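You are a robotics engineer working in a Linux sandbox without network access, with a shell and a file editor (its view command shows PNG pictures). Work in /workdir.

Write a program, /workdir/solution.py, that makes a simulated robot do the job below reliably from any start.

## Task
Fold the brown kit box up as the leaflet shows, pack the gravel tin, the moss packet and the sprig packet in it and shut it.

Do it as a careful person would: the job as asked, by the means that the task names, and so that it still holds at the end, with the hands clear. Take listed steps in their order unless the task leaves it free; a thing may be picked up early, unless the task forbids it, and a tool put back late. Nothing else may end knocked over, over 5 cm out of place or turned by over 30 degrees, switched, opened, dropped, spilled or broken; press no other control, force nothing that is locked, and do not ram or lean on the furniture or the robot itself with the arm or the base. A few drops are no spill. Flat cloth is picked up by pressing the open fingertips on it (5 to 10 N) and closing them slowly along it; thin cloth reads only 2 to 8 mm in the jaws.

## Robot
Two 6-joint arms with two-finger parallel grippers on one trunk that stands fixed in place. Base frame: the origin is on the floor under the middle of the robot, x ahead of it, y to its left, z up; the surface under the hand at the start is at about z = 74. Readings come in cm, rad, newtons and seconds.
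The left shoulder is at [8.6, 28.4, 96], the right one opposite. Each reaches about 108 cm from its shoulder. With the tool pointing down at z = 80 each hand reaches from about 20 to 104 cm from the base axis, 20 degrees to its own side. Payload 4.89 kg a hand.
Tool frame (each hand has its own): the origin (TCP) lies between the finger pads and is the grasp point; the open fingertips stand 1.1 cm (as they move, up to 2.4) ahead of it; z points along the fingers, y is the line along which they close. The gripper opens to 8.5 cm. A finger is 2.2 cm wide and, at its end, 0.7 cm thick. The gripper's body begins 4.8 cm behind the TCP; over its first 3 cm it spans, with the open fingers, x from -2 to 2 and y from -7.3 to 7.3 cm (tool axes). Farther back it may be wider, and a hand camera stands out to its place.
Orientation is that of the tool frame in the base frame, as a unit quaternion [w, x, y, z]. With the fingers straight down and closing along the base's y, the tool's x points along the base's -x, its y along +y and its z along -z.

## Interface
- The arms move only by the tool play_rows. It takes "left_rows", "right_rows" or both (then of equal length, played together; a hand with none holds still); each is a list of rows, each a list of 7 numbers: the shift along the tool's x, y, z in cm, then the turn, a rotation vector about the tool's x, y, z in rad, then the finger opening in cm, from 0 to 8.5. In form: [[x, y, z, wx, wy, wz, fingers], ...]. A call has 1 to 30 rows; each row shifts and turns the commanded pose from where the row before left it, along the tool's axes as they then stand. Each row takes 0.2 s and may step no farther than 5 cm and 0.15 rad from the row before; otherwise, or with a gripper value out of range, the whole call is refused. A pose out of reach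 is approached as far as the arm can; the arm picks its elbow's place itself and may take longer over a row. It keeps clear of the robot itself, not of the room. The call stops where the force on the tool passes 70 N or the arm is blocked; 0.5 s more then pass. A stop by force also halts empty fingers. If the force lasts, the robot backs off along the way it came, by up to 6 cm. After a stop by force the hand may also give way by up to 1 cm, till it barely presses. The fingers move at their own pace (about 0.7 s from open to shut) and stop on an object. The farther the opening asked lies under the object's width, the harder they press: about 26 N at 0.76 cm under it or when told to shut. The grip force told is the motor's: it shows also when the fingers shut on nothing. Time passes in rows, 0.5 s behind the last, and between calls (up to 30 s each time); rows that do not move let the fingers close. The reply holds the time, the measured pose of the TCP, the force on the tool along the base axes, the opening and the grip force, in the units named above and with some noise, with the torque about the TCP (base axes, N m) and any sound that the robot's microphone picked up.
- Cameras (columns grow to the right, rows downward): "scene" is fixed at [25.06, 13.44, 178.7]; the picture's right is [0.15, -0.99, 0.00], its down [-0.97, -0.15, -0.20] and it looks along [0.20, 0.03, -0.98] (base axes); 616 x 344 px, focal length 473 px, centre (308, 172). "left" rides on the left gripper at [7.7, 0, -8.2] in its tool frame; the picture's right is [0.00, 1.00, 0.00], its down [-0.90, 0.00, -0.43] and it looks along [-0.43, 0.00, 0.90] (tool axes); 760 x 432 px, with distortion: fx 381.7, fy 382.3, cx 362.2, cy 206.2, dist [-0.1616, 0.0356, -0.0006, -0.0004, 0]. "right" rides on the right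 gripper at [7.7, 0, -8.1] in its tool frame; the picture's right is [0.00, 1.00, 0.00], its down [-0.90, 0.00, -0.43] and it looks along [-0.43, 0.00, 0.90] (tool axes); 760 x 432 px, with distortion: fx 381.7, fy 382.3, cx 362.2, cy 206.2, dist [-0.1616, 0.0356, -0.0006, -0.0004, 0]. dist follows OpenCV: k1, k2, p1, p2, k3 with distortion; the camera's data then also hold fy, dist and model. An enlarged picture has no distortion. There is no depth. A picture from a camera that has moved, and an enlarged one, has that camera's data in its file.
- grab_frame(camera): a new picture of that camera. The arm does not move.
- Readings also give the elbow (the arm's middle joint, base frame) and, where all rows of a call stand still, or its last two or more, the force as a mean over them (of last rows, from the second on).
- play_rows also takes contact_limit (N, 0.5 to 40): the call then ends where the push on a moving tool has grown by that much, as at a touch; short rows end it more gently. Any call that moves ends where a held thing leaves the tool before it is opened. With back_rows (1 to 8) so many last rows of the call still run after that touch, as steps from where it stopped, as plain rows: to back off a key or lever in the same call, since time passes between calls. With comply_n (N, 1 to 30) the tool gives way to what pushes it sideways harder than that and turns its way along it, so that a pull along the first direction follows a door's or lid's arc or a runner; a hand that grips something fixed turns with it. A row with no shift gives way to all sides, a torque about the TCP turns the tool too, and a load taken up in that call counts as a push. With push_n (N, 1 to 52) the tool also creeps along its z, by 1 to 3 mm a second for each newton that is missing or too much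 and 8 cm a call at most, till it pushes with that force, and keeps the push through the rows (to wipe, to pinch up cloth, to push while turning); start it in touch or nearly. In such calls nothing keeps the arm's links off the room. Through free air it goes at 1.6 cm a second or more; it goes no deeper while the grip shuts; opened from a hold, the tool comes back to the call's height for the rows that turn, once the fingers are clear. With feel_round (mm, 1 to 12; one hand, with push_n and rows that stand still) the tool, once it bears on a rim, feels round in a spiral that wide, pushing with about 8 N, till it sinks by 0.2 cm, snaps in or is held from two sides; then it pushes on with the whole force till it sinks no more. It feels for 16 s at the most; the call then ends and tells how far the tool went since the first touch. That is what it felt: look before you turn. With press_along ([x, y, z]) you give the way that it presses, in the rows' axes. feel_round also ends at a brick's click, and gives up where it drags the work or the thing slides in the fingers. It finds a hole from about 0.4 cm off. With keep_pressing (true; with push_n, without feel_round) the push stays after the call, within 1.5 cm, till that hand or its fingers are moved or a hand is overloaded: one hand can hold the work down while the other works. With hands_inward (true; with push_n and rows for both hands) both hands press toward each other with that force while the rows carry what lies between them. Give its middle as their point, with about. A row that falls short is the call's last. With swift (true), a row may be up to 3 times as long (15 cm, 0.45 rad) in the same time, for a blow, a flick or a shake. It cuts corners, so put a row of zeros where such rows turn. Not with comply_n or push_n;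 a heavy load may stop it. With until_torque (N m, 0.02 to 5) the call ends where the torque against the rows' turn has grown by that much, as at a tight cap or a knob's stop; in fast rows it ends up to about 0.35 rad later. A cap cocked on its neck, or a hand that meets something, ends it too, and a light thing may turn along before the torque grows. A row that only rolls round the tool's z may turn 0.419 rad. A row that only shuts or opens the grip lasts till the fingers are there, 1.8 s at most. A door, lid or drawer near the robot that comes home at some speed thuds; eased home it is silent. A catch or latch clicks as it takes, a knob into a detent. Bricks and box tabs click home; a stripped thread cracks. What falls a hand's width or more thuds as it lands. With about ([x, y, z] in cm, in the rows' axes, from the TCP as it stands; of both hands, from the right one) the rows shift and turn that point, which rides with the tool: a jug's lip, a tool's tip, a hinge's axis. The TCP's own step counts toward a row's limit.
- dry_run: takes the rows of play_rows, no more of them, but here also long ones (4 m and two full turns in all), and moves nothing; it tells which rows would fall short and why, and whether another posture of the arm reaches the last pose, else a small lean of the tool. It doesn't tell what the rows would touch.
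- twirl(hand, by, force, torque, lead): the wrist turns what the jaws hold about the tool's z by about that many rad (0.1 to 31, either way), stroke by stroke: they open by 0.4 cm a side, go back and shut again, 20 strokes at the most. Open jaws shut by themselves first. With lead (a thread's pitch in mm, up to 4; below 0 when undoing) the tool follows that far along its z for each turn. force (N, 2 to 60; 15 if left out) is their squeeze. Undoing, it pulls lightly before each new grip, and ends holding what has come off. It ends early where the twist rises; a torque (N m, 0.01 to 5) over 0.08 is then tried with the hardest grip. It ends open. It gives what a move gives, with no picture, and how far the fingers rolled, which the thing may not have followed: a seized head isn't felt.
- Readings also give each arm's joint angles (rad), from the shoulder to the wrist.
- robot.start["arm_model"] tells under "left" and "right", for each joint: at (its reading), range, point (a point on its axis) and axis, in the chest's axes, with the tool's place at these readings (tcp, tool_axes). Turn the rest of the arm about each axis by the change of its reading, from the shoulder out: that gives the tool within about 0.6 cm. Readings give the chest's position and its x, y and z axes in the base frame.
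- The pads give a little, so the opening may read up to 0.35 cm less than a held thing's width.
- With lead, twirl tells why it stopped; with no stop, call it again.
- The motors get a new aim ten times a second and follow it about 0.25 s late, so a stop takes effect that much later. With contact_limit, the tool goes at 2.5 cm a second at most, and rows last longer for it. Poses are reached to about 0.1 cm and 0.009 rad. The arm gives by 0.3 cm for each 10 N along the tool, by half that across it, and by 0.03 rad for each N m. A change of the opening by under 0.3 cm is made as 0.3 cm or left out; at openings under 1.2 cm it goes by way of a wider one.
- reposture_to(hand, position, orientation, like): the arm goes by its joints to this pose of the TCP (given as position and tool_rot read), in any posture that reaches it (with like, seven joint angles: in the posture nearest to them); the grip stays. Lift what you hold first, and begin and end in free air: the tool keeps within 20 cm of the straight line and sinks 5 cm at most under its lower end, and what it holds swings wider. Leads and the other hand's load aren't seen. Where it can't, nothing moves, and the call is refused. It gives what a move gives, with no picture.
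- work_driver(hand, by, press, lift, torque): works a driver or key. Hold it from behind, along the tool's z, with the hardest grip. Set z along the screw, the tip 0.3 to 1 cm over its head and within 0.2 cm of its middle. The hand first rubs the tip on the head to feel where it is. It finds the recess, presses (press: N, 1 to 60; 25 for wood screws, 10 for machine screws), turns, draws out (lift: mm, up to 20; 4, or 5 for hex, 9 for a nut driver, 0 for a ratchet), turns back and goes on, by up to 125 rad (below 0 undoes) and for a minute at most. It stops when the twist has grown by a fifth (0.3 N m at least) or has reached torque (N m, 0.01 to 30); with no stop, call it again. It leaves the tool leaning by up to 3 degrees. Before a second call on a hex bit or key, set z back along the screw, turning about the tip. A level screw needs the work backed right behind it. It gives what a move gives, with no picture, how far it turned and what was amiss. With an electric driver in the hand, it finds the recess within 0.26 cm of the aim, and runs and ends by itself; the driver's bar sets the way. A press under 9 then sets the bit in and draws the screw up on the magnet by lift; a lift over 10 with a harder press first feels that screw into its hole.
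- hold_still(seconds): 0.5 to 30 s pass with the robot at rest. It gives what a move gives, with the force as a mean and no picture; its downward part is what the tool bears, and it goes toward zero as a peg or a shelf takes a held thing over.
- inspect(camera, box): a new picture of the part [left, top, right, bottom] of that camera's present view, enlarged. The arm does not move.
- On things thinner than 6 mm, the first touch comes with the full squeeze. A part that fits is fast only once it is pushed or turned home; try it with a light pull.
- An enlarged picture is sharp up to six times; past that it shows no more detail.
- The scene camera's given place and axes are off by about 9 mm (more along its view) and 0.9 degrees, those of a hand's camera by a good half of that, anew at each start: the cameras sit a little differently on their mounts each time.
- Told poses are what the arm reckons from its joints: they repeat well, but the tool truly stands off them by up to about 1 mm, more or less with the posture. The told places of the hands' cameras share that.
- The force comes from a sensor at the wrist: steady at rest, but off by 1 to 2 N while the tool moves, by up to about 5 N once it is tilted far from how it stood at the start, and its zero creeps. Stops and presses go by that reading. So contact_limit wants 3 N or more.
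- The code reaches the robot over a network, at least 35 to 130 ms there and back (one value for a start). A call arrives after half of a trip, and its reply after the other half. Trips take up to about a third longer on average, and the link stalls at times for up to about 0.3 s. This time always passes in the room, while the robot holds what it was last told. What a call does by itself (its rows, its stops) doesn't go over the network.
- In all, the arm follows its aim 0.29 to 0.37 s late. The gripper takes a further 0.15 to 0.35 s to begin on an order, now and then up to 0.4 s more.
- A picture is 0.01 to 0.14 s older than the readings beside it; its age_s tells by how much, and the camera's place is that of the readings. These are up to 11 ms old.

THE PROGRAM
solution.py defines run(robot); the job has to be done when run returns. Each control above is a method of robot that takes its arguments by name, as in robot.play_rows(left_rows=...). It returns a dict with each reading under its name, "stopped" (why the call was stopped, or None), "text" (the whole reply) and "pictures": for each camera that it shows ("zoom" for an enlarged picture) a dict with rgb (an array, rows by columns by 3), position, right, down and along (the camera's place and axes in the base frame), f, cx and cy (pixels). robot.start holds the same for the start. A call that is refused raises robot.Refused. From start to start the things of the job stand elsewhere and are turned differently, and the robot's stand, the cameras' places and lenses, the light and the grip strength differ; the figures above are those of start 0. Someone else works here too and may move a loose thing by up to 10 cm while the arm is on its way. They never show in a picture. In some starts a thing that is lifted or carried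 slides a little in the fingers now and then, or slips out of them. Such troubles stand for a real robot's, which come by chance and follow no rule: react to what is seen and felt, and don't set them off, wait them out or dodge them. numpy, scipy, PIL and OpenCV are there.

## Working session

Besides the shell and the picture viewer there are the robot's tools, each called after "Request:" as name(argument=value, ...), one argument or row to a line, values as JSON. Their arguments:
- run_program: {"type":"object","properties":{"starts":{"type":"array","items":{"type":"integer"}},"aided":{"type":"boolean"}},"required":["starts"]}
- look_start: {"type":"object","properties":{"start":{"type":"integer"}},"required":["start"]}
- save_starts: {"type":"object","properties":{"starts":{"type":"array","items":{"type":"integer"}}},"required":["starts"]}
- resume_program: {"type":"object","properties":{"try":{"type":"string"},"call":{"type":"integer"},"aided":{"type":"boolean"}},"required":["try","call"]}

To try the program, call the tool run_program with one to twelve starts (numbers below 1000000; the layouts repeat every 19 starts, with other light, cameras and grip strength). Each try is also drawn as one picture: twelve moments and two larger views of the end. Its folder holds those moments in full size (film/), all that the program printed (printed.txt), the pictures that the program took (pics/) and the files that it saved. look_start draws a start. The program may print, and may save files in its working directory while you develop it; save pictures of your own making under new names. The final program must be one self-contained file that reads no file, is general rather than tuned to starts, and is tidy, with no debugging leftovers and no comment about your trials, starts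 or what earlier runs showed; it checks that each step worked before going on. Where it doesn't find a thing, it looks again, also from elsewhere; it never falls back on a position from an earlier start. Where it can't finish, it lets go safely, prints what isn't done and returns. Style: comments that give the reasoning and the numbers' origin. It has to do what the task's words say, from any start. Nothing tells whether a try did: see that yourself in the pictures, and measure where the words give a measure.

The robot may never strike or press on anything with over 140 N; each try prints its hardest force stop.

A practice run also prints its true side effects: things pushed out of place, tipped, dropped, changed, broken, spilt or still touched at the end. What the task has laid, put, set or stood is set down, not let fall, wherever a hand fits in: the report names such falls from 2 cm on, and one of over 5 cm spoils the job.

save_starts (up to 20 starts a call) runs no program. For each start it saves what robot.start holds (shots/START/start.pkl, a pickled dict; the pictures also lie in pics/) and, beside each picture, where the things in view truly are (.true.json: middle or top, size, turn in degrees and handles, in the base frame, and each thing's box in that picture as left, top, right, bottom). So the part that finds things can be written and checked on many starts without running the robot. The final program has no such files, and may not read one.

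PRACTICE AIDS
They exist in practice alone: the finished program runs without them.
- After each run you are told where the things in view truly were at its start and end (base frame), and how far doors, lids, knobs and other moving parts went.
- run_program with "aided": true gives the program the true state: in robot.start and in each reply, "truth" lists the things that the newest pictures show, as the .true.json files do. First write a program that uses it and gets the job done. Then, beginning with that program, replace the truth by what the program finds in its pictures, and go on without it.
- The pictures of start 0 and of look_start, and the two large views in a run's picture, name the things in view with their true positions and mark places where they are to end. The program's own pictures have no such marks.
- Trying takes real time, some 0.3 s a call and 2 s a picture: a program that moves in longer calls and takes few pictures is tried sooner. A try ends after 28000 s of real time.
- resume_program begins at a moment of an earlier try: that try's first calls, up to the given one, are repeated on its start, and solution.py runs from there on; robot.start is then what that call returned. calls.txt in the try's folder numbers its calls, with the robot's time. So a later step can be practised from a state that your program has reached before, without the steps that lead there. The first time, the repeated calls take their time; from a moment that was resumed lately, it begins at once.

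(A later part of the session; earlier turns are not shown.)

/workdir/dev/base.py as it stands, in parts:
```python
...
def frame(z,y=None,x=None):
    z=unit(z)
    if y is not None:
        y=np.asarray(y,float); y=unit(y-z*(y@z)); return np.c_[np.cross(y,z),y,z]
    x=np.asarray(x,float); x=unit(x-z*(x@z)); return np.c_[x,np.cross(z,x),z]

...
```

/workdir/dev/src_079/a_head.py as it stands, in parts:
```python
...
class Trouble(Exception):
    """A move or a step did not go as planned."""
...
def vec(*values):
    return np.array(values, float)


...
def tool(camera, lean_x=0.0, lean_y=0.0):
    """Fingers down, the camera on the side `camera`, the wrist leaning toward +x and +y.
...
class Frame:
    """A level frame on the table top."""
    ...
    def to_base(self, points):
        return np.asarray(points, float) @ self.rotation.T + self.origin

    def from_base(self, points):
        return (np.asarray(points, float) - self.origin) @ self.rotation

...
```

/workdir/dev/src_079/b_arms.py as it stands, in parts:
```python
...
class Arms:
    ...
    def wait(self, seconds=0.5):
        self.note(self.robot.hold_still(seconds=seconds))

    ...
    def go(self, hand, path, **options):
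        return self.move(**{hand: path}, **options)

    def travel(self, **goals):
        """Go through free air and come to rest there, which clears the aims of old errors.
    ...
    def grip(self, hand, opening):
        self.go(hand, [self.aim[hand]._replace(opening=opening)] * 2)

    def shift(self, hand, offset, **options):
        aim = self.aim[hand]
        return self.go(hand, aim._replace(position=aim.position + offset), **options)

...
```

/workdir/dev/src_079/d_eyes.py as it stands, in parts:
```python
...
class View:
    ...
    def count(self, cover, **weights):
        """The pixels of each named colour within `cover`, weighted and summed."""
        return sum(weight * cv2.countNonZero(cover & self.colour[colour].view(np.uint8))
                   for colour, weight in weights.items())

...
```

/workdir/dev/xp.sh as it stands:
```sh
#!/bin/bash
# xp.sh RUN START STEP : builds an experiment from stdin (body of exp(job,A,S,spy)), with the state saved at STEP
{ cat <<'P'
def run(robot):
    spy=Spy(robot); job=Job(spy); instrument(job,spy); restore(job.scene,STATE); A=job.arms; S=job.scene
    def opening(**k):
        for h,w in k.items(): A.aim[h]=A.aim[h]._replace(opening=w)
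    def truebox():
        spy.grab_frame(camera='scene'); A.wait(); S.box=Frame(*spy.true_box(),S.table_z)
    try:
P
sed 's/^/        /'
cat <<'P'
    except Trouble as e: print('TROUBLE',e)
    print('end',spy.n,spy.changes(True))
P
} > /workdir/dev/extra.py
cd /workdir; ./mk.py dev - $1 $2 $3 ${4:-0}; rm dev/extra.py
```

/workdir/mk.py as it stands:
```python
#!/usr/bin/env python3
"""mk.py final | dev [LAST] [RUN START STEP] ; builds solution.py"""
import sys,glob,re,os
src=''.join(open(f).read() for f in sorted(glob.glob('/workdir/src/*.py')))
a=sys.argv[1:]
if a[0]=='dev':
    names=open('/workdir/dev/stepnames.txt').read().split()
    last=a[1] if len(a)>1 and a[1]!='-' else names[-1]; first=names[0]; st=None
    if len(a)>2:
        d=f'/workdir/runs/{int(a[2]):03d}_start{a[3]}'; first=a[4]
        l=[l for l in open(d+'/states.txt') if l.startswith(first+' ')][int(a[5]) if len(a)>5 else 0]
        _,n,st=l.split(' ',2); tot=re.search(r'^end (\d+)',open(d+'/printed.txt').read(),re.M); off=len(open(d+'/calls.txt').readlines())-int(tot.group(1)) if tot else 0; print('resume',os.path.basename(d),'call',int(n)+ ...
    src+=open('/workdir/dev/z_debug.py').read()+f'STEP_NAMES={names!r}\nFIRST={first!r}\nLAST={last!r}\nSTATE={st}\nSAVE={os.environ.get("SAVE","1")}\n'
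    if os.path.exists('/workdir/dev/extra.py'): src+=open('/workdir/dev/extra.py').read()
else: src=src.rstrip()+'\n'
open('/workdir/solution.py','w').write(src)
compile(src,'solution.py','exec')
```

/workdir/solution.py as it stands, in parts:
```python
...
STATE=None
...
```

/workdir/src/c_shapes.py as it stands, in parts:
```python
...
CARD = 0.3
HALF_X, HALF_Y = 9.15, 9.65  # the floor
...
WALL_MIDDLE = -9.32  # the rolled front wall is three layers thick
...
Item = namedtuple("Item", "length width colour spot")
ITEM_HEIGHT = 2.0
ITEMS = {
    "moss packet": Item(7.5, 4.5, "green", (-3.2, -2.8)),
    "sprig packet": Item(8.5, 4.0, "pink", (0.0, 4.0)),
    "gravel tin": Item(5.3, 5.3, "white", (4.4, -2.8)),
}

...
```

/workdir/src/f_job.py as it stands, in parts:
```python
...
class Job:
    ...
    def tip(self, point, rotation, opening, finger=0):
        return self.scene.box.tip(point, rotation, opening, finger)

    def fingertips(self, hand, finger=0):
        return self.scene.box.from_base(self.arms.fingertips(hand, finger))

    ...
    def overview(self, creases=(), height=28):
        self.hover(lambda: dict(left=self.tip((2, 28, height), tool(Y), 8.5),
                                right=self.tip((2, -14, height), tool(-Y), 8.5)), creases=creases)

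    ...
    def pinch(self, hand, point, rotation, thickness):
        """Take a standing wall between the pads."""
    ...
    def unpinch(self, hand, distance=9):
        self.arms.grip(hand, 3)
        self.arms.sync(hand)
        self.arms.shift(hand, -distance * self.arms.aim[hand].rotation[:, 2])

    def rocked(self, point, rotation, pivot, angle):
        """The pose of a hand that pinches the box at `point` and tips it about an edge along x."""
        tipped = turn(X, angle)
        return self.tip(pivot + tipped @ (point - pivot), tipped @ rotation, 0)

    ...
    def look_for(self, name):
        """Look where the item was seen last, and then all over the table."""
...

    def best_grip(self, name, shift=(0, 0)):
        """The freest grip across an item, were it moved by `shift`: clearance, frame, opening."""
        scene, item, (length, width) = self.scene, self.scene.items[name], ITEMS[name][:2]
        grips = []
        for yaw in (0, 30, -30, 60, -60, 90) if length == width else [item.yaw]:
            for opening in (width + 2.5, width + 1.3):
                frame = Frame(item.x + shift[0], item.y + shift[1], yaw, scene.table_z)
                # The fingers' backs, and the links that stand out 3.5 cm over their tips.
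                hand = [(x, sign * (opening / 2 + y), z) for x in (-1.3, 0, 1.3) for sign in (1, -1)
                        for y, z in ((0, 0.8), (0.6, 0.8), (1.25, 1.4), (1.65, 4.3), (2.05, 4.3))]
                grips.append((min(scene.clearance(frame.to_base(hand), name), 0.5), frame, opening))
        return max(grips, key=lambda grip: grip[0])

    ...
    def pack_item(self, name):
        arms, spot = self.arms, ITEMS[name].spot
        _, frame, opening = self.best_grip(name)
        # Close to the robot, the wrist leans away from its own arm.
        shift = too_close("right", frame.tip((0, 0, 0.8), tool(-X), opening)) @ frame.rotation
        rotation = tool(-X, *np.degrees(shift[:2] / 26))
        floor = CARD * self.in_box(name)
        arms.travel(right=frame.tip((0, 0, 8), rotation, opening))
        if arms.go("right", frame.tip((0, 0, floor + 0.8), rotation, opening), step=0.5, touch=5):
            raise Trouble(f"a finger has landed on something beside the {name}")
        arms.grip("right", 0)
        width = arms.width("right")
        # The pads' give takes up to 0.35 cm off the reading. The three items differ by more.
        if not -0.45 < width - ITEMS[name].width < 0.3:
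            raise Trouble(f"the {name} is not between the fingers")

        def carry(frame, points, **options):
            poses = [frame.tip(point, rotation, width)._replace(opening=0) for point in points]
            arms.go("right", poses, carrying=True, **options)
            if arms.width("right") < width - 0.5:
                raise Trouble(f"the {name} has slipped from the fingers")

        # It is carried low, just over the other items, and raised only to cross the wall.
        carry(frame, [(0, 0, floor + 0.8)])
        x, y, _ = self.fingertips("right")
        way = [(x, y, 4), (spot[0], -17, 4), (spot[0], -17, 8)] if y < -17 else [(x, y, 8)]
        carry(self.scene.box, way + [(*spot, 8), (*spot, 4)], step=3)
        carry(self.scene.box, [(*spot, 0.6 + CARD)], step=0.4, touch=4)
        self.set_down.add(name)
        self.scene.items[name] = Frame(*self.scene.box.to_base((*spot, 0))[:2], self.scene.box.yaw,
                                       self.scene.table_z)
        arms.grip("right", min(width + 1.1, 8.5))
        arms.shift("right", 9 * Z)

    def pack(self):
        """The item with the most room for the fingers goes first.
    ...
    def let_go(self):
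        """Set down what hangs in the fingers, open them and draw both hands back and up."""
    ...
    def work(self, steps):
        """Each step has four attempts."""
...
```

```bash
cd /workdir; python3 - <<'E'
p='src/c_shapes.py'; s=open(p).read()
a='''    "moss packet": Item(7.5, 4.5, "green", (-3.2, -2.8)),
    "sprig packet": Item(8.5, 4.0, "pink", (0.0, 4.0)),
'''
b='''    "sprig packet": Item(8.5, 4.0, "pink", (0.0, 4.0)),
    "moss packet": Item(7.5, 4.5, "green", (-3.2, -2.8)),
'''
assert a in s; open(p,'w').write(s.replace(a,b))
E
cat > dev/xp_drop.txt <<'E'
job.place=Frame(*STATE['place']); opening(**STATE['openings']); A.clicks=2
drops=DROPS; go=A.go; cur=[None]; pk=job.pack_item
def pack_item(name): cur[0]=name; return pk(name)
job.pack_item=pack_item
def go2(hand,path,**kw):
    if kw.get('carrying') and len(path)>2 and cur[0] in drops:
        y=drops.pop(cur[0]); last=path[-2]; p=S.box.from_base(last.position); p[1]=y
        go(hand,path[:-2]+[last._replace(position=S.box.to_base(p))],**kw); A.grip(hand,8.5); A.wait(2); spy.grab_frame(camera='right'); A.wait()
        t=spy.last[cur[0]]; print('dropped',cur[0],y,S.box.from_base(t['centre']),t['yaw'],t.get('tilt'))
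        raise Trouble('test drop')
    return go(hand,path,**kw)
A.go=go2
job.work([job.pack])
for n in ITEMS: t=spy.last[n]; print(n,S.box.from_base(t['centre']),t['yaw'],t.get('tilt'))
E
sed 's/DROPS/{"sprig packet":-9.3,"moss packet":-10.3,"gravel tin":-9.0}/' dev/xp_drop.txt | dev/xp.sh 86 0 pack
```

```text
resume 086_start0 call 214 (offset 0 )
```

Request:
resume_program(
  try="086_start0",
  call=214,
  aided=true,
)

```text
start 0: the program ran to its end; ended at 1390 s after 698 calls; force stops 0; side effects: refill moss was dropped, not set down; gravel tin was let fall 4 cm into its place; moss packet was let fall 7 cm into its place; picture: runs/087_start0/film.png
truly, at the start (base frame, cm): brown kit box middle [42.5, 22.5, 74.1], turned -8.0 degrees; gravel tin middle [48.6, -15.0, 75.0], turned -128.0 degrees; brown kit box inside top [42.5, 22.7, 74.3], turned -8.0 degrees; moss packet middle [36.6, -18.9, 75.0], turned 28.0 degrees; sprig packet middle [67.0, -2.5, 75.0], turned -123.0 degrees; leaflet middle [77.9, 28.3, 87.3], turned -91.0 degrees; brown kit box right lid wing middle [56.8, 45.1, 74.1], turned to 0.0 degrees (shut 90.0, open 0.0); brown kit box right back ear middle [56.0, 32.9, 74.1], turned to 0.0 degrees (shut 90.0, open 0.0); brown kit box lid middle [46.0, 46.4, 74.1], turned to 0.0 degrees (shut 90.0, open 0.0); brown kit box back wall middle [44.3, 34.7, 74.1], turned to -0.0 degrees (shut 90.0, open 0.0); brown kit box right side middle [54.2, 20.8, 74.1], turned to 0.0 degrees (shut 90.0, open 0.0); brown kit box lid flap middle [47.7, 57.6, 74.1], turned to 0.0 degrees (shut 90.0, open 0.0); brown kit box right front ear middle [52.4, 8.6, 74.1], turned to -0.0 degrees (shut 90.0, open 0.0); brown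 kit box left lid wing middle [35.4, 48.3, 74.1], turned to 0.0 degrees (shut 90.0, open 0.0); brown kit box left back ear middle [32.6, 36.4, 74.1], turned to 0.0 degrees (shut 90.0, open 0.0); brown kit box inner wall middle [39.8, 4.4, 74.1], turned to -0.0 degrees (shut 90.0, open 0.0)
truly, at the end (base frame, cm): 
truly, parts that move: brown kit box right lid wing turns from 90 (shut) to 0 (open) degrees: 0 at the start, 0 to 1.1 on the way, 1.1 at the end; brown kit box right back ear turns from 90 (shut) to 0 (open) degrees: 0 at the start, -0.3 to 148.7 on the way, 87.3 at the end; brown kit box lid turns from 90 (shut) to 0 (open) degrees: 0 at the start, -1.8 to 0.6 on the way, -1.8 at the end; brown kit box back wall turns from 90 (shut) to 0 (open) degrees: -0 at the start, -0 to 90.5 on the way, 32.2 at the end; brown kit box right side turns from 90 (shut) to 0 (open) degrees: 0 at the start, 0 to 134.2 on the way, 91.1 at the end; brown kit box lid flap turns from 90 (shut) to 0 (open) degrees: 0 at the start, 0 to 0.1 on the way, 0.1 at the end; brown kit box right front ear turns from 90 (shut) to 0 (open) degrees: -0 at the start, -0.2 to 137.8 on the way, 89.6 at the end; brown kit box left lid wing turns from 90 (shut) to 0 (open) degrees: 0 at the start, 0 to 0.1 on the way, 0.1 at the end
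dropped sprig packet -9.3 [ 0.04 -4.79  1.32] 179.0 180
Trying again: test drop
Trying again: a finger has landed on something beside the sprig packet
Trying again: a finger has landed on something beside the sprig packet
Trying again: a finger has landed on something beside the sprig packet
Trying again: a finger has landed on something beside the sprig packet
dropped moss packet -10.3 [ -3.13 -10.41   8.72] -1.0 0
Trying again: test drop
dropped gravel tin -9.0 [  1.79 -35.5    1.02] -128.0 0
Trying again: test drop
Trouble in pack: the gravel tin is nowhere to be seen
Trying again: a finger has landed on something beside the sprig packet
Trying again: a finger has landed on something beside the sprig packet
Trying again: a finger has landed on something beside the sprig packet
Trying again: a finger has landed on something beside the sprig packet
Trying again: a finger has landed on something beside the sprig packet
Trouble in pack: the gravel tin is nowhere to be seen
Trying again: a finger has landed on something beside the sprig packet
Trying again: a finger has landed on something beside the sprig packet
Trying again: a finger has landed on something beside the sprig packet
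Trying again: a finger has landed on something beside the sprig packet
Trying again: a finger has landed on something beside the sprig packet
Trouble in pack: the gravel tin is nowhere to be seen
Trying again: a finger has landed on something beside the sprig packet
Trying again: a finger has landed on something beside the sprig packet
Trying again: a finger has landed on something beside the sprig packet
Trying again: a finger has landed on something beside the sprig packet
Trouble in pack: the gravel tin is nowhere to be seen
Not done: pack
sprig packet [-2.28 -4.21  1.32] 180.0 180
moss packet [-5.7  -9.74  8.72] -1.0 0
gravel tin [ -1.84 -35.03   1.02] -128.0 0
end 698  NS=90 FS=91 NFE=90 FFE=90 NBE=87 FBE=87 FW=90 WT=94 IW=86 BW=32 LID=-2 FWG=1
```

View /workdir/runs/087_start0/film.png

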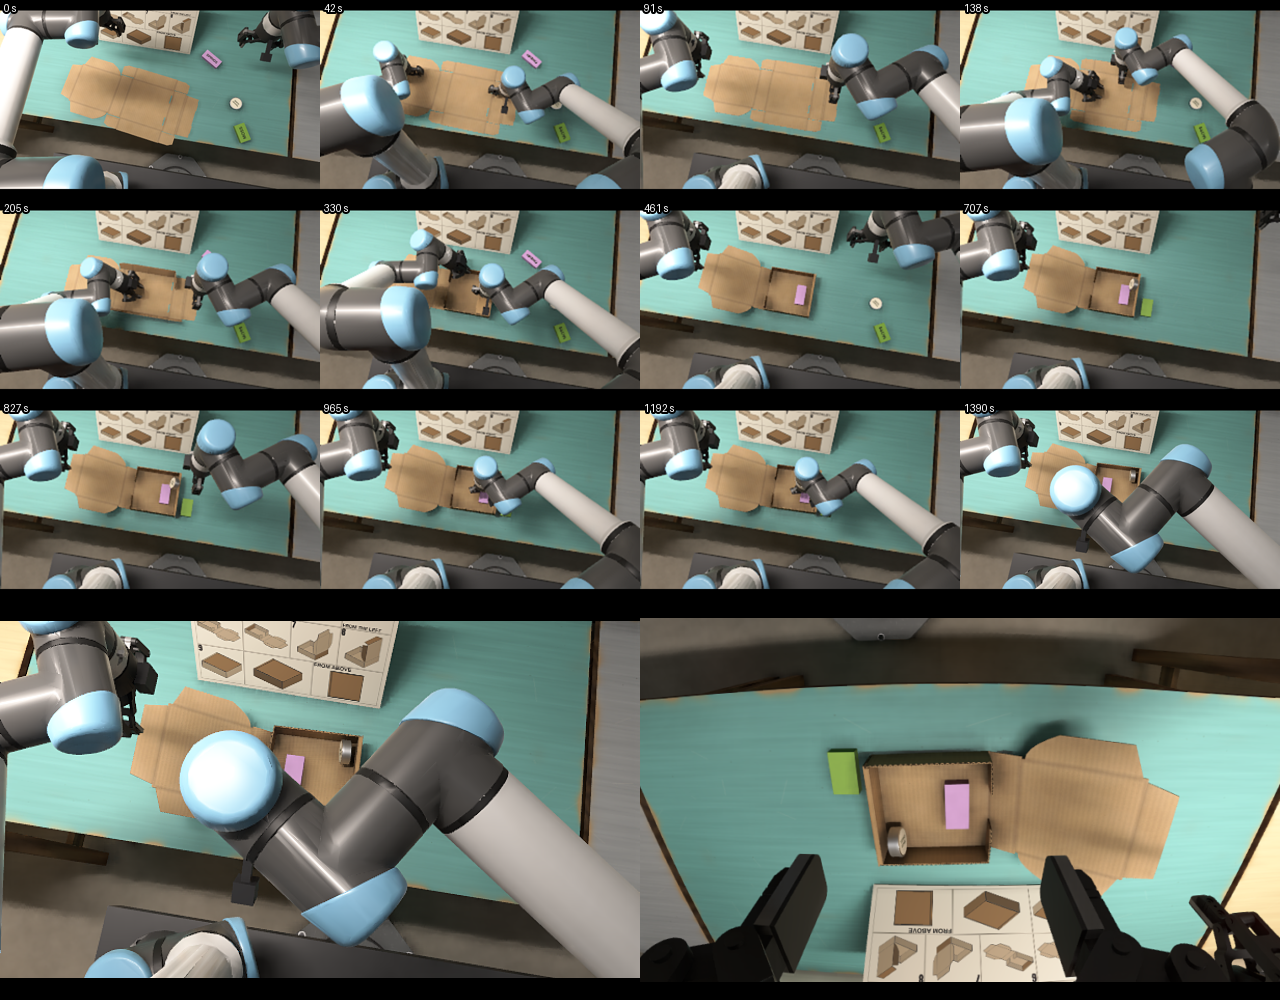

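```bash
cd /workdir; grep -vE 'hold$|none' runs/087_start0/log.txt | cut -c1-140 | sed -n '1,135p'
```

```text
== pack call 0 NS=90 FS=91 NFE=90 FFE=90 FW=90 WT=94 IW=85 LID=-1 FWG=1
   1   423 play l[ 2.04 28.03 27.96] w8.51 F[0 0 0] r[  2.07 -13.98  27.97] w8.51 F[0 0 0]
   #1 fit_box [47.18 22.29 -1.4 ] z73.98 err [-0.16  0.16 -0.51] 
   5   427 play r[ 20.17 -24.51  14.07] w8.51 F[-1  0  0] FBE=87 BW=33
   #2 find_item sprig packet [66.92 -2.38 56.  ] err [-0.08  0.12 -1.  ] 
   #3 find_item moss packet [ 36.39 -19.12  27.  ] err [-0.21 -0.22 -1.  ] 
   #4 find_item gravel tin [ 48.36 -15.26   0.  ] err [ -0.24  -0.26 -52.  ] 
   8   431 play r[ 20.44 -24.19   7.94] w6.51 F[ 0 -1  0]
  10   435 play r[ 20.28 -24.12   0.76] w6.51 F[0 0 0]
  11   438 play r[ 20.27 -24.1    0.31] w3.91 F[0 0 0]
  12   439 play r[ 20.26 -24.1    0.72] w3.91 F[ 0 -1  0]
  13   443 play r[-0.08 -9.21  7.9 ] w3.91 F[ 0 -1  0] NBE=87
  14   445 play r[ 0.   -9.2   9.03] w8.51 F[0 0 0]
  19   451 play r[ 0.   -9.2   9.03] w8.51 F[0 0 0]
  20   452 play r[-0.04 -9.16 17.08] w8.51 F[0 0 0]
  21   454 play r[ 0.01 -9.14 25.95] w8.51 F[ 0 -1  0]
  22   456 play r[ 20.28 -24.25  13.9 ] w8.51 F[ 0 -1  0]
   #5 find_item sprig packet [66.92 -2.38 56.  ] err [ 19.82 -19.88  57.  ] 
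   #6 find_item moss packet [ 36.39 -19.12  27.  ] err [-0.21 -0.22 -1.  ] 
   #7 find_item gravel tin [ 48.36 -15.26   0.  ] err [ -0.24  -0.26 -52.  ] 
  25   458 play r[ 16.55 -31.26  17.97] w8.51 F[0 0 0]
   #8 find_item sprig packet [66.92 -2.38 56.  ] err [ 19.82 -19.88  57.  ] 
   #9 find_item moss packet [ 36.39 -19.12  27.  ] err [-0.21 -0.22 -1.  ] 
   #10 find_item gravel tin [ 48.36 -15.26   0.  ] err [ -0.24  -0.26 -52.  ] 
  28   461 play r[ 14.34 -24.43  28.13] w8.51 F[-1 -1  0]
   #11 find_item sprig packet [66.92 -2.38 56.  ] err [ 19.82 -19.88  57.  ] 
   #12 find_item moss packet [ 36.39 -19.12  27.  ] err [-0.21 -0.22 -1.  ] 
   #13 find_item gravel tin [ 48.36 -15.26   0.  ] err [ -0.24  -0.26 -52.  ] 
  31   464 play r[ 20.32 -24.2   13.98] w8.51 F[ 0 -1  0]
   #14 find_item sprig packet [66.92 -2.38 56.  ] err [ 19.82 -19.88  57.  ] 
   #15 find_item moss packet [ 36.39 -19.12  27.  ] err [-0.21 -0.22 -1.  ] 
   #16 find_item gravel tin [ 48.36 -15.26   0.  ] err [ -0.24  -0.26 -52.  ] 
  34   467 play r[ -1.63 -22.23  39.94] w8.51 F[ 0 -1  0]
   #17 find_item sprig packet [47.24 17.72  0.  ] err [0.14 0.22 1.  ] 
   #18 find_item moss packet [ 36.36 -18.91  28.  ] err [-0.24 -0.01  0.  ] 
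   #19 find_item gravel tin [ 48.42 -15.07   0.  ] err [ -0.18  -0.07 -52.  ] 
  37   471 play r[ 0.07 -4.62 13.99] w8.51 F[-1 -1  0]
   #20 find_item sprig packet [47.15 17.48 -1.  ] err [ 0.05 -0.02  0.  ] 
   #21 find_item moss packet [ 36.36 -18.91  28.  ] err [-0.24 -0.01  0.  ] 
   #22 find_item gravel tin [ 48.42 -15.07   0.  ] err [ -0.18  -0.07 -52.  ] 
  40   475 play l[ 2.03 28.03 27.96] w8.51 F[1 1 0] r[  2.   -13.99  28.11] w8.51 F[0 0 0]
   #23 fit_box [47.17 22.32 -1.42] z73.98 err [-0.17  0.18 -0.53] 
  44   480 play r[ 0.06 -4.82 13.99] w8.51 F[ 0 -1  0]
   #24 find_item sprig packet [47.14 17.48 -1.  ] err [ 0.04 -0.02  0.  ] 
   #25 find_item moss packet [ 36.36 -18.91  28.  ] err [-0.24 -0.01  0.  ] 
   #26 find_item gravel tin [ 48.42 -15.07   0.  ] err [ -0.18  -0.07 -52.  ] 
  47   482 play r[ 0.12 -4.77  8.03] w5.31 F[-1  0  0]
  49   486 play r[ 0.11 -4.76  1.61] w5.31 F[-1 -1  0] STOP touch
  51   490 play r[ 0.11 -4.76  1.98] w6.83 F[0 0 1] off[ 0.17 -0.76  0.51]
  52   491 play r[ 0.12 -4.8   9.94] w6.83 F[ 0 -1  0] off[ 0.17 -0.76  0.51]
  53   492 play r[ 0.09 -4.76 26.04] w6.83 F[ 0 -1  0] off[ 0.17 -0.75  0.53]
  54   494 play r[ 0.13 -4.75 14.02] w8.51 F[0 0 0] off[ 0.17 -0.76  0.51]
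  55   495 hold off[ 0.17 -0.76  0.51]
   #27 find_item sprig packet [47.2  16.96 -1.  ] err [0.1  0.06 0.  ] 
   #28 find_item moss packet [ 36.36 -18.91  28.  ] err [-0.24 -0.01  0.  ] 
   #29 find_item gravel tin [ 48.42 -15.07   0.  ] err [ -0.18  -0.07 -52.  ] 
  57   498 play l[ 2.03 28.   27.96] w8.51 F[0 1 1] r[  2.04 -13.98  28.08] w8.51 F[ 0 -1  0] off[ 0.17 -0.75  0.53]
  58   499 hold off[ 0.17 -0.75  0.53]
   #30 fit_box [47.13 21.78 -1.43] z73.98 err [-0.21  0.21 -0.54] 
  61   503 play r[ 0.19 -4.92 14.  ] w8.51 F[ 0 -1  0]
   #31 find_item sprig packet [47.21 16.97 -1.  ] err [0.11 0.07 0.  ] 
   #32 find_item moss packet [ 36.36 -18.91  28.  ] err [-0.24 -0.01  0.  ] 
   #33 find_item gravel tin [ 48.42 -15.07   0.  ] err [ -0.18  -0.07 -52.  ] 
  64   506 play r[ 0.46 -4.35  9.01] w0.00 F[ 0 -1  0]
  66   513 play r[ 0.44 -4.36  2.31] w0.00 F[ 0 -1  1] STOP touch
  67   514 play r[ 0.44 -4.36  2.31] w0.00 F[-1 -1  3]
  68   516 play r[ 1.25 -2.83  2.32] w0.00 F[0 1 3] off[0.41 0.06 0.52] STOP touch
  69   517 play r[ 1.19 -2.9  11.19] w0.00 F[0 0 0] off[0.41 0.06 0.52]
  70   520 play r[ 0.16 -4.85 13.83] w8.51 F[0 0 0] off[0.41 0.06 0.52]
  71   521 hold off[0.41 0.06 0.52]
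   #34 find_item sprig packet [47.4  17.29 -1.  ] err [ 0.1  -0.01  0.  ] 
   #35 find_item moss packet [ 36.36 -18.91  28.  ] err [-0.24 -0.01  0.  ] 
   #36 find_item gravel tin [ 48.42 -15.07   0.  ] err [ -0.18  -0.07 -52.  ] 
  73   522 play r[ 0.37 -4.49  8.04] w5.31 F[ 0 -1  0] off[0.41 0.06 0.52]
  74   524 hold off[0.41 0.06 0.52]
  75   527 play r[ 0.34 -4.51  1.55] w5.31 F[-1 -1  0] off[0.41 0.06 0.52] STOP touch
  76   529 hold off[0.41 0.06 0.52]
  77   530 play r[ 0.35 -4.5   1.9 ] w6.81 F[0 0 0] off[ 0.35 -0.44  0.36]
  78   531 play r[ 0.36 -4.5   9.86] w6.81 F[0 0 0] off[ 0.35 -0.48  0.22]
  79   533 play r[ 0.31 -4.54 26.07] w6.81 F[0 0 0] off[ 0.34 -0.49  0.26]
  80   534 play r[ 0.32 -4.51 14.08] w8.51 F[0 0 0] off[ 0.35 -0.48  0.22]
  81   536 hold off[ 0.35 -0.48  0.22]
   #37 find_item sprig packet [47.39 16.82 -1.  ] err [0.09 0.02 0.  ] 
   #38 find_item moss packet [ 36.36 -18.91  28.  ] err [-0.24 -0.01  0.  ] 
   #39 find_item gravel tin [ 48.42 -15.07   0.  ] err [ -0.18  -0.07 -52.  ] 
  83   539 play l[ 2.02 27.93 27.96] w8.51 F[0 1 1] r[  2.01 -13.96  27.98] w8.51 F[0 0 0] off[ 0.34 -0.49  0.26]
  84   540 hold off[ 0.34 -0.49  0.26]
   #40 fit_box [47.29 21.57 -1.29] z73.98 err [-0.18  0.29 -0.11] 
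  87   543 play r[ 0.09 -4.81 14.08] w8.51 F[-1 -1  0] off[ 0.19 -0.27  0.07]
  88   544 hold off[ 0.19 -0.27  0.07]
   #41 find_item sprig packet [47.39 16.84 -1.  ] err [0.09 0.04 0.  ] 
   #42 find_item moss packet [ 36.36 -18.91  28.  ] err [-0.24 -0.01  0.  ] 
   #43 find_item gravel tin [ 48.42 -15.07   0.  ] err [ -0.18  -0.07 -52.  ] 
  90   547 play r[ 0.48 -4.29  8.94] w0.00 F[0 0 0] off[ 0.19 -0.27  0.07]
  91   548 hold off[ 0.19 -0.27  0.07]
  92   553 play r[ 0.49 -4.26  2.32] w0.00 F[0 0 1] off[ 0.19 -0.27  0.07] STOP touch
  93   554 play r[ 0.49 -4.26  2.32] w0.00 F[ 0 -1  3] off[ 0.19 -0.27  0.07]
  94   556 play r[ 0.78 -3.61  2.32] w0.00 F[0 1 2] STOP touch
  95   557 play r[ 0.83 -3.63 11.18] w0.00 F[-1  0  0]
  96   559 play r[ 0.31 -4.81 13.89] w8.51 F[ 0 -1  0]
   #44 find_item sprig packet [47.35 16.84 -1.  ] err [0.05 0.04 0.  ] 
   #45 find_item moss packet [ 36.36 -18.91  28.  ] err [-0.24 -0.01  0.  ] 
   #46 find_item gravel tin [ 48.42 -15.07   0.  ] err [ -0.18  -0.07 -52.  ] 
  99   562 play r[ 0.11 -4.69  8.02] w5.31 F[ 0 -1  0]
 101   567 play r[ 0.15 -4.67  1.57] w5.31 F[-1  0  1] STOP touch
 103   570 play r[ 0.15 -4.65  1.93] w6.83 F[0 0 0] off[ 0.25 -0.67  0.52]
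 104   571 play r[ 0.15 -4.69  9.89] w6.83 F[-1  0 -1] off[ 0.25 -0.71  0.37]
 105   572 play r[ 0.22 -4.71 26.05] w6.83 F[0 0 0] off[ 0.24 -0.71  0.39]
 106   574 play r[ 0.15 -4.79 13.98] w8.51 F[0 0 0] off[ 0.25 -0.71  0.37]
 107   575 hold off[ 0.25 -0.71  0.37]
   #47 find_item sprig packet [47.35 16.44 -1.  ] err [0.05 0.04 0.  ] 
   #48 find_item moss packet [ 36.36 -18.91  28.  ] err [-0.24 -0.01  0.  ] 
   #49 find_item gravel tin [ 48.42 -15.07   0.  ] err [ -0.18  -0.07 -52.  ] 
 109   578 play l[ 2.05 28.06 27.97] w8.51 F[1 1 0] r[  2.14 -14.08  27.89] w8.51 F[ 0  0 -1] off[ 0.24 -0.71  0.39]
 110   579 hold off[ 0.24 -0.71  0.39]
   #50 fit_box [47.32 21.26 -1.25] z73.98 err [-0.22  0.39 -0.35] 
 113   583 play r[ 0.11 -4.72 13.96] w8.51 F[ 0 -1  0] off[ 0.22 -0.4   0.33]
 114   584 hold off[ 0.22 -0.4   0.33]
   #51 find_item sprig packet [47.34 16.43 -1.  ] err [0.04 0.03 0.  ] 
   #52 find_item moss packet [ 36.36 -18.91  28.  ] err [-0.24 -0.01  0.  ] 
   #53 find_item gravel tin [ 48.42 -15.07   0.  ] err [ -0.18  -0.07 -52.  ] 
 116   586 play r[ 0.34 -4.4   9.02] w0.00 F[ 0 -1  0] off[ 0.22 -0.4   0.33]
 117   588 hold off[ 0.22 -0.4   0.33]
 118   593 play r[ 0.39 -4.35  2.31] w0.00 F[0 0 1] off[ 0.22 -0.4   0.33] STOP touch
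 119   594 play r[ 0.35 -4.46  2.32] w0.00 F[-1 -2  5] off[ 0.22 -0.4   0.33]
 120   596 play r[ 1.08 -2.98  2.31] w0.00 F[0 0 3] off[ 0.42 -0.14  0.48] STOP touch
 121   597 play r[ 1.05 -3.12 11.16] w0.00 F[-1  0  0] off[ 0.42 -0.14  0.48]
 122   600 play r[ 0.13 -4.96 13.89] w8.49 F[0 0 0] off[ 0.42 -0.14  0.48]
 123   601 hold off[ 0.42 -0.14  0.48]
   #54 find_item sprig packet [47.61 16.72  0.  ] err [0.11 0.02 0.  ] 
   #55 find_item moss packet [ 36.36 -18.91  28.  ] err [-0.24 -0.01  0.  ] 
   #56 find_item gravel tin [ 48.42 -15.07   0.  ] err [ -0.18  -0.07 -52.  ] 
 125   602 play r[ 0.32 -4.5   7.95] w6.49 F[-1  0  0] off[ 0.42 -0.14  0.48]
 126   604 hold off[ 0.42 -0.14  0.48]
 127   607 play r[ 0.33 -4.45  1.69] w6.49 F[0 0 1] off[ 0.42 -0.32  0.33] STOP touch
```

```bash
cd /workdir; python3 - <<'E'
p='src/f_job.py'; s=open(p).read()
def rep(a,b):
    global s
    assert s.count(a)==1,(s.count(a),a)
    s=s.replace(a,b)
rep('''        if arms.go("right", frame.tip((0, 0, floor + 0.8), rotation, opening), step=0.5, touch=5):
            raise Trouble(f"a finger has landed on something beside the {name}")
        arms.grip("right", 0)
''','''        # A wall or another item may stop the hand early, yet with the item between the pads.
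        arms.go("right", frame.tip((0, 0, floor + 0.8), rotation, opening), step=0.5, touch=5)
        if self.fingertips("right")[2] > 2 * ITEM_HEIGHT:
            raise Trouble(f"a finger has landed on something beside the {name}")
        arms.grip("right", 0)
''')
rep('''        carry(frame, [(0, 0, floor + 0.8)])
        x, y, _ = self.fingertips("right")
''','''        x, y, _ = self.fingertips("right")
''')
rep('''        way = [(x, y, 4), (spot[0], -17, 4), (spot[0], -17, 8)] if y < -17 else [(x, y, 8)]
''','''        way = [(x, y, 4), (spot[0], -17, 4), (spot[0], -17, 8)] if y < -17 else [(x, y, 8)]
''')
open('/tmp/f_new.py','w').write(s)
E
grep -n "carry(frame" src/f_job.py
```

```text
538:        def carry(frame, points, **options):
545:        carry(frame, [(0, 0, floor + 0.8)])
```

```bash
cd /workdir; python3 - <<'E'
p='src/f_job.py'; s=open(p).read()
def rep(a,b):
    global s
    assert s.count(a)==1,(s.count(a),a)
    s=s.replace(a,b)
rep('''        if arms.go("right", frame.tip((0, 0, floor + 0.8), rotation, opening), step=0.5, touch=5):
            raise Trouble(f"a finger has landed on something beside the {name}")
        arms.grip("right", 0)
''','''        # A wall or another item may stop the hand early, yet with the item between the pads.
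        arms.go("right", frame.tip((0, 0, floor + 0.8), rotation, opening), step=0.5, touch=5)
        if self.fingertips("right")[2] > 2 * ITEM_HEIGHT:
            raise Trouble(f"a finger has landed on something beside the {name}")
        arms.grip("right", 0)
''')
rep('''        carry(frame, [(0, 0, floor + 0.8)])
        x, y, _ = self.fingertips("right")
        way = [(x, y, 4), (spot[0], -17, 4), (spot[0], -17, 8)] if y < -17 else [(x, y, 8)]
        carry(self.scene.box, way + [(*spot, 8), (*spot, 4)], step=3)
''','''        way = [(spot[0], -17, 4), (spot[0], -17, 8)] if self.fingertips("right")[1] < -17 else []
        carry(frame, [(0, 0, 4 if way else 8)], step=3)
        carry(self.scene.box, way + [(*spot, 8), (*spot, 4)], step=3)
''')
open(p,'w').write(s)
E
cat > dev/xp_sample.txt <<'E'
job.place=Frame(*STATE['place']); opening(**STATE['openings']); A.clicks=2
go=A.go; drop=[None]; cur=[None]
def truth(n):
    A.travel(right=job.tip((0,-26,30),tool(-Y),8.5)); spy.last.pop(n,None); spy.grab_frame(camera='scene'); A.wait(); t=spy.last.get(n)
    return t and (S.box.from_base(t['centre']),t['yaw'],t.get('tilt'))
def go2(hand,path,**kw):
    if kw.get('carrying') and len(path)>1 and drop[0] is not None:
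        y,drop[0]=drop[0],None; last=path[-2]; p=S.box.from_base(last.position); p[1]=y
        go(hand,path[:-2]+[last._replace(position=S.box.to_base(p))],**kw); A.grip(hand,8.5); A.wait(1); A.shift(hand,8*Z)
        print('dropped',cur[0],y,truth(cur[0]))
        raise Trouble('test drop')
    return go(hand,path,**kw)
A.go=go2; ALL=dict(ITEMS); lf=job.look_for
for name,ys in DROPS:
    cur[0]=name
    for y in ys:
        job.overview(); job.look_for(name); drop[0]=y
        try: job.pack_item(name)
        except Trouble: job.let_go()
        job.set_down=set(ALL)-{name}; ib=job.in_box; job.in_box=lambda n:n!=name or ib(n)
        S.items[name]=Frame(*S.box.to_base((ITEMS[name].spot[0],-14,0))[:2],0,S.table_z)
        try: job.pack()
        except Trouble as e: print('FAILED',e,truth(name)); break
        finally: job.in_box=ib
        print('   recovered',name in job.set_down,truth(name))
E
sed 's/DROPS/[("sprig packet",(-9.3,-7.8,-10.8)),("moss packet",(-9.0,-7.5,-11.2))]/' dev/xp_sample.txt | dev/xp.sh 86 0 pack
```

```text
resume 086_start0 call 214 (offset 0 )
```

Request:
resume_program(
  try="086_start0",
  call=214,
  aided=true,
)

```text
start 0: the program ran to its end; ended at 599 s after 148 calls; force stops 0; side effects: refill sprigs was dropped, not set down; moss packet was let fall 2 cm into its place; sprig packet was let fall 6 cm into its place; picture: runs/088_start0/film.png
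truly, at the start (base frame, cm): brown kit box middle [42.5, 22.5, 74.1], turned -8.0 degrees; gravel tin middle [48.6, -15.0, 75.0], turned -128.0 degrees; brown kit box inside top [42.5, 22.7, 74.3], turned -8.0 degrees; moss packet middle [36.6, -18.9, 75.0], turned 28.0 degrees; sprig packet middle [67.0, -2.5, 75.0], turned -123.0 degrees; leaflet middle [77.9, 28.3, 87.3], turned -91.0 degrees; brown kit box right lid wing middle [56.8, 45.1, 74.1], turned to 0.0 degrees (shut 90.0, open 0.0); brown kit box right back ear middle [56.0, 32.9, 74.1], turned to 0.0 degrees (shut 90.0, open 0.0); brown kit box lid middle [46.0, 46.4, 74.1], turned to 0.0 degrees (shut 90.0, open 0.0); brown kit box back wall middle [44.3, 34.7, 74.1], turned to -0.0 degrees (shut 90.0, open 0.0); brown kit box right side middle [54.2, 20.8, 74.1], turned to 0.0 degrees (shut 90.0, open 0.0); brown kit box lid flap middle [47.7, 57.6, 74.1], turned to 0.0 degrees (shut 90.0, open 0.0); brown kit box right front ear middle [52.4, 8.6, 74.1], turned to -0.0 degrees (shut 90.0, open 0.0); brown kit box left lid wing middle [35.4, 48.3, 74.1], turned to 0.0 degrees (shut 90.0, open 0.0); brown kit box left back ear middle [32.6, 36.4, 74.1], turned to 0.0 degrees (shut 90.0, open 0.0); brown kit box inner wall middle [39.8, 4.4, 74.1], turned to -0.0 degrees (shut 90.0, open 0.0)
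truly, at the end (base frame, cm): brown kit box middle [47.3, 22.1, 74.1], turned -1.0 degrees; gravel tin middle [48.6, -15.0, 75.0], turned -128.0 degrees; brown kit box inside top [47.3, 22.3, 74.3], turned -1.0 degrees; moss packet middle [43.7, 13.9, 80.3], turned -2.0 degrees; sprig packet middle [47.0, 14.6, 76.3], turned 179.0 degrees; brown kit box lid flap middle [47.9, 53.8, 87.7], turned to 0.1 degrees (shut 90.0, open 0.0); brown kit box lid middle [47.7, 44.1, 81.8], turned to -1.3 degrees (shut 90.0, open 0.0); brown kit box right lid wing middle [58.5, 44.2, 82.0], turned to 1.1 degrees (shut 90.0, open 0.0); brown kit box left lid wing middle [36.9, 44.6, 82.0], turned to 0.1 degrees (shut 90.0, open 0.0); brown kit box wall top middle [47.2, 12.8, 79.4], turned to 93.8 degrees (shut 90.0, open 0.0); brown kit box back wall middle [47.6, 34.0, 75.6], turned to 32.7 degrees (shut 90.0, open 0.0); brown kit box right back ear middle [53.7, 31.5, 76.7], turned to 87.4 degrees (shut 90.0, open 0.0); brown kit box front wall middle [47.2, 12.4, 76.8], turned to 89.5 degrees (shut 90.0, open 0.0); brown kit box inner wall middle [47.2, 13.2, 76.8], turned to 85.4 degrees (shut 90.0, open 0.0); brown kit box left back ear middle [41.3, 31.7, 76.8], turned to 87.4 degrees (shut 90.0, open 0.0); brown kit box left front ear middle [40.9, 12.9, 76.8], turned to 89.6 degrees (shut 90.0, open 0.0)
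truly, parts that move: brown kit box right lid wing turns from 90 (shut) to 0 (open) degrees: 0 at the start, 0 to 1.1 on the way, 1.1 at the end; brown kit box right back ear turns from 90 (shut) to 0 (open) degrees: 0 at the start, 0 to 87.4 on the way, 87.4 at the end; brown kit box lid turns from 90 (shut) to 0 (open) degrees: 0 at the start, -1.3 to 0 on the way, -1.3 at the end; brown kit box back wall turns from 90 (shut) to 0 (open) degrees: -0 at the start, -0 to 32.7 on the way, 32.7 at the end; brown kit box right side turns from 90 (shut) to 0 (open) degrees: 0 at the start, 0 to 91.2 on the way, 91.2 at the end; brown kit box lid flap turns from 90 (shut) to 0 (open) degrees: 0 at the start, 0 to 0.1 on the way, 0.1 at the end; brown kit box right front ear turns from 90 (shut) to 0 (open) degrees: -0 at the start, -0 to 89.6 on the way, 89.6 at the end; brown kit box left lid wing turns from 90 (shut) to 0 (open) degrees: 0 at the start, 0 to 0.1 on the way, 0.1 at the end
dropped sprig packet -9.3 (array([ 0.03, -7.68,  2.32]), 179.0, 90)
FAILED the sprig packet is nowhere to be seen (array([ 0.02, -7.68,  2.32]), 179.0, 90)
dropped moss packet -9.0 (array([-3.26, -8.47,  6.32]), -2.0, 29)
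FAILED the moss packet is nowhere to be seen (array([-3.25, -8.45,  6.32]), -2.0, 29)
end 148  NS=90 FS=91 NFE=90 FFE=90 NBE=87 FBE=87 FW=90 WT=94 IW=85 BW=33 LID=-1 FWG=1
```

```bash
cd /workdir; python3 - <<'E'
p='src/f_job.py'; s=open(p).read()
def rep(a,b):
    global s
    assert s.count(a)==1,(s.count(a),a)
    s=s.replace(a,b)
rep('''    def best_grip(self, name, shift=(0, 0)):''','''    def topple(self, name):
        """An item that slips over the front wall may come to stand on its edge there.

        None of the three stands at a tilt of over 27 degrees, so the tray is tipped both ways.
        """
        point = vec(-7 if ITEMS[name].spot[0] > 0 else 7, WALL_MIDDLE, 2.6)
        self.overview()
        self.arms.travel(left=self.tip((0, 46, 30), tool(Y), 8.5))
        self.pinch("right", point, tool(-X), 3 * CARD)
        for edge, angle in ((-HALF_Y, 32), (HALF_Y, -32)):
            self.arms.go("right", [self.rocked(point, tool(-X), vec(0, edge, 0), angle * part)
                                   for part in 1 - np.abs(np.linspace(-1, 1, 17))], step=1)
        self.unpinch("right")
        self.overview()

    def best_grip(self, name, shift=(0, 0)):''')
open(p,'w').write(s)
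E
dev/xp.sh 86 0 pack <<'E'
job.place=Frame(*STATE['place']); opening(left=8.5,right=8.5); A.clicks=2
def truth():
    A.travel(right=job.tip((0,-26,30),tool(-Y),8.5)); spy.grab_frame(camera='scene'); A.wait()
    for n in ITEMS: t=spy.last[n]; print(n,S.box.from_base(t['centre']),t['yaw'],t.get('tilt'))
truth(); job.topple('moss packet'); truth()
E
wc -l runs/088_start0/calls.txt
```

```text
resume 086_start0 call 214 (offset 0 )
362 runs/088_start0/calls.txt
```

Request:
resume_program(
  try="088_start0",
  call=362,
  aided=true,
)

```text
start 0: the program ran to its end; ended at 642 s after 27 calls; force stops 0; side effects: none; picture: runs/089_start0/film.png
truly, at the start (base frame, cm): brown kit box middle [42.5, 22.5, 74.1], turned -8.0 degrees; gravel tin middle [48.6, -15.0, 75.0], turned -128.0 degrees; brown kit box inside top [42.5, 22.7, 74.3], turned -8.0 degrees; moss packet middle [36.6, -18.9, 75.0], turned 28.0 degrees; sprig packet middle [67.0, -2.5, 75.0], turned -123.0 degrees; leaflet middle [77.9, 28.3, 87.3], turned -91.0 degrees; brown kit box right lid wing middle [56.8, 45.1, 74.1], turned to 0.0 degrees (shut 90.0, open 0.0); brown kit box right back ear middle [56.0, 32.9, 74.1], turned to 0.0 degrees (shut 90.0, open 0.0); brown kit box lid middle [46.0, 46.4, 74.1], turned to 0.0 degrees (shut 90.0, open 0.0); brown kit box back wall middle [44.3, 34.7, 74.1], turned to -0.0 degrees (shut 90.0, open 0.0); brown kit box right side middle [54.2, 20.8, 74.1], turned to 0.0 degrees (shut 90.0, open 0.0); brown kit box lid flap middle [47.7, 57.6, 74.1], turned to 0.0 degrees (shut 90.0, open 0.0); brown kit box right front ear middle [52.4, 8.6, 74.1], turned to -0.0 degrees (shut 90.0, open 0.0); brown kit box left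 lid wing middle [35.4, 48.3, 74.1], turned to 0.0 degrees (shut 90.0, open 0.0); brown kit box left back ear middle [32.6, 36.4, 74.1], turned to 0.0 degrees (shut 90.0, open 0.0); brown kit box inner wall middle [39.8, 4.4, 74.1], turned to -0.0 degrees (shut 90.0, open 0.0)
truly, at the end (base frame, cm): brown kit box middle [47.5, 22.4, 74.1], turned -2.0 degrees; gravel tin middle [48.6, -15.0, 75.0], turned -128.0 degrees; brown kit box inside top [47.5, 22.5, 74.3], turned -2.0 degrees; moss packet middle [43.1, 28.2, 75.4], turned 35.0 degrees; sprig packet middle [48.7, 28.3, 76.3], turned -143.0 degrees; brown kit box lid flap middle [48.6, 54.2, 87.4], turned to 0.1 degrees (shut 90.0, open 0.0); brown kit box lid middle [48.3, 44.4, 81.6], turned to -1.7 degrees (shut 90.0, open 0.0); brown kit box right lid wing middle [59.1, 44.3, 81.8], turned to 1.1 degrees (shut 90.0, open 0.0); brown kit box left lid wing middle [37.5, 45.1, 81.8], turned to 0.1 degrees (shut 90.0, open 0.0); brown kit box wall top middle [47.2, 13.0, 79.4], turned to 92.1 degrees (shut 90.0, open 0.0); brown kit box back wall middle [47.9, 34.3, 75.6], turned to 32.1 degrees (shut 90.0, open 0.0); brown kit box front wall middle [47.2, 12.7, 76.8], turned to 89.5 degrees (shut 90.0, open 0.0); brown kit box right back ear middle [54.0, 31.6, 76.8], turned to 87.0 degrees (shut 90.0, open 0.0); brown kit box inner wall middle [47.2, 13.4, 76.8], turned to 87.2 degrees (shut 90.0, open 0.0); brown kit box left back ear middle [41.6, 32.1, 76.8], turned to 84.9 degrees (shut 90.0, open 0.0); brown kit box left front ear middle [41.0, 13.2, 76.8], turned to 89.6 degrees (shut 90.0, open 0.0)
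truly, parts that move: brown kit box right lid wing turns from 90 (shut) to 0 (open) degrees: 0 at the start, 0 to 1.1 on the way, 1.1 at the end; brown kit box right back ear turns from 90 (shut) to 0 (open) degrees: 0 at the start, 0 to 87.5 on the way, 87 at the end; brown kit box lid turns from 90 (shut) to 0 (open) degrees: 0 at the start, -1.7 to 0 on the way, -1.7 at the end; brown kit box back wall turns from 90 (shut) to 0 (open) degrees: -0 at the start, -0 to 35 on the way, 32.1 at the end; brown kit box right side turns from 90 (shut) to 0 (open) degrees: 0 at the start, 0 to 91.2 on the way, 91 at the end; brown kit box lid flap turns from 90 (shut) to 0 (open) degrees: 0 at the start, 0 to 0.1 on the way, 0.1 at the end; brown kit box right front ear turns from 90 (shut) to 0 (open) degrees: -0 at the start, -0 to 89.6 on the way, 89.6 at the end; brown kit box left lid wing turns from 90 (shut) to 0 (open) degrees: 0 at the start, 0 to 0.1 on the way, 0.1 at the end
sprig packet [ 0.04 -7.7   2.32] 179.0 90
moss packet [-3.24 -8.48  6.32] -2.0 29
gravel tin [  2.38 -37.25   1.02] -128.0 0
sprig packet [1.15 5.64 2.32] -143.0 90
moss packet [-4.44  5.31  1.42] 35.0 1
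gravel tin [  2.77 -37.63   1.02] -128.0 0
end 27  NS=90 FS=91 NFE=90 FFE=90 NBE=85 FBE=87 FW=90 WT=92 IW=87 BW=32 LID=-2 FWG=1
```

```bash
cd /workdir; cut -c1-170 runs/089_start0/log.txt
```

```text
   1   600 play r[ -0.   -25.98  30.03] w8.51 F[-1  0  0] NFE=90 NBE=87 FBE=87 FW=90 WT=94 IW=85 BW=33 LID=-1 FWG=1
   2   601 hold
   4   602 hold
   5   604 play l[ 2.   27.98 28.01] w8.51 F[0 1 1] r[  1.85 -13.96  28.01] w8.51 F[-1 -1  0] NS=90 FS=91 FFE=90
   6   605 hold
   #1 fit_box [47.16 22.29 -1.45] z73.98 err [-0.18  0.15 -0.55] 
   9   607 play l[ 0.01 46.09 30.01] w8.51 F[0 1 0]
  10   608 hold
  11   611 play r[ 7.01 -9.27 11.66] w2.99 F[-1 -1  0]
  12   612 hold
  13   617 play r[ 7.   -9.33  2.49] w2.99 F[0 0 0]
  14   619 play r[ 7.03 -9.32  2.43] w0.97 F[-1 -1  0] IW=87 off[ 0.32  0.03 -0.38]
  15   623 play r[ 7.01 -9.34  2.45] w0.97 F[ 0 -1  0] BW=35 off[ 0.28 -0.01 -0.22]
  16   630 play r[ 7.04 -8.89  4.48] w0.97 F[-1  0  0] NBE=85 BW=32 off[ 0.36  0.21 -0.39] tilt6
  17   631 play r[ 7.06 -9.3   2.55] w0.97 F[0 0 0] off[ 0.38  0.09 -0.54]
  18   632 play r[ 7.04 -9.29  2.55] w3.04 F[ 0 -1  0] WT=92 off[ 0.38  0.07 -0.69]
  19   634 play r[ 7.06 -9.27 11.59] w3.04 F[-1  0  0] off[ 0.38  0.07 -0.69]
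  20   637 play l[ 1.95 27.9  28.07] w8.51 F[0 1 1] r[  2.09 -13.98  27.92] w8.51 F[0 0 0] off[ 0.38  0.07 -0.68]
  21   638 hold off[ 0.38  0.07 -0.68]
   #2 fit_box [47.33 22.71 -2.28] z73.98 err [-0.21  0.35 -0.15] 
  24   640 play r[  0.04 -25.99  30.03] w8.51 F[0 0 0] off[ 0.21 -0.35  0.2 ]
  25   641 hold off[ 0.21 -0.35  0.2 ]
  27   642 hold off[ 0.21 -0.35  0.2 ]
```

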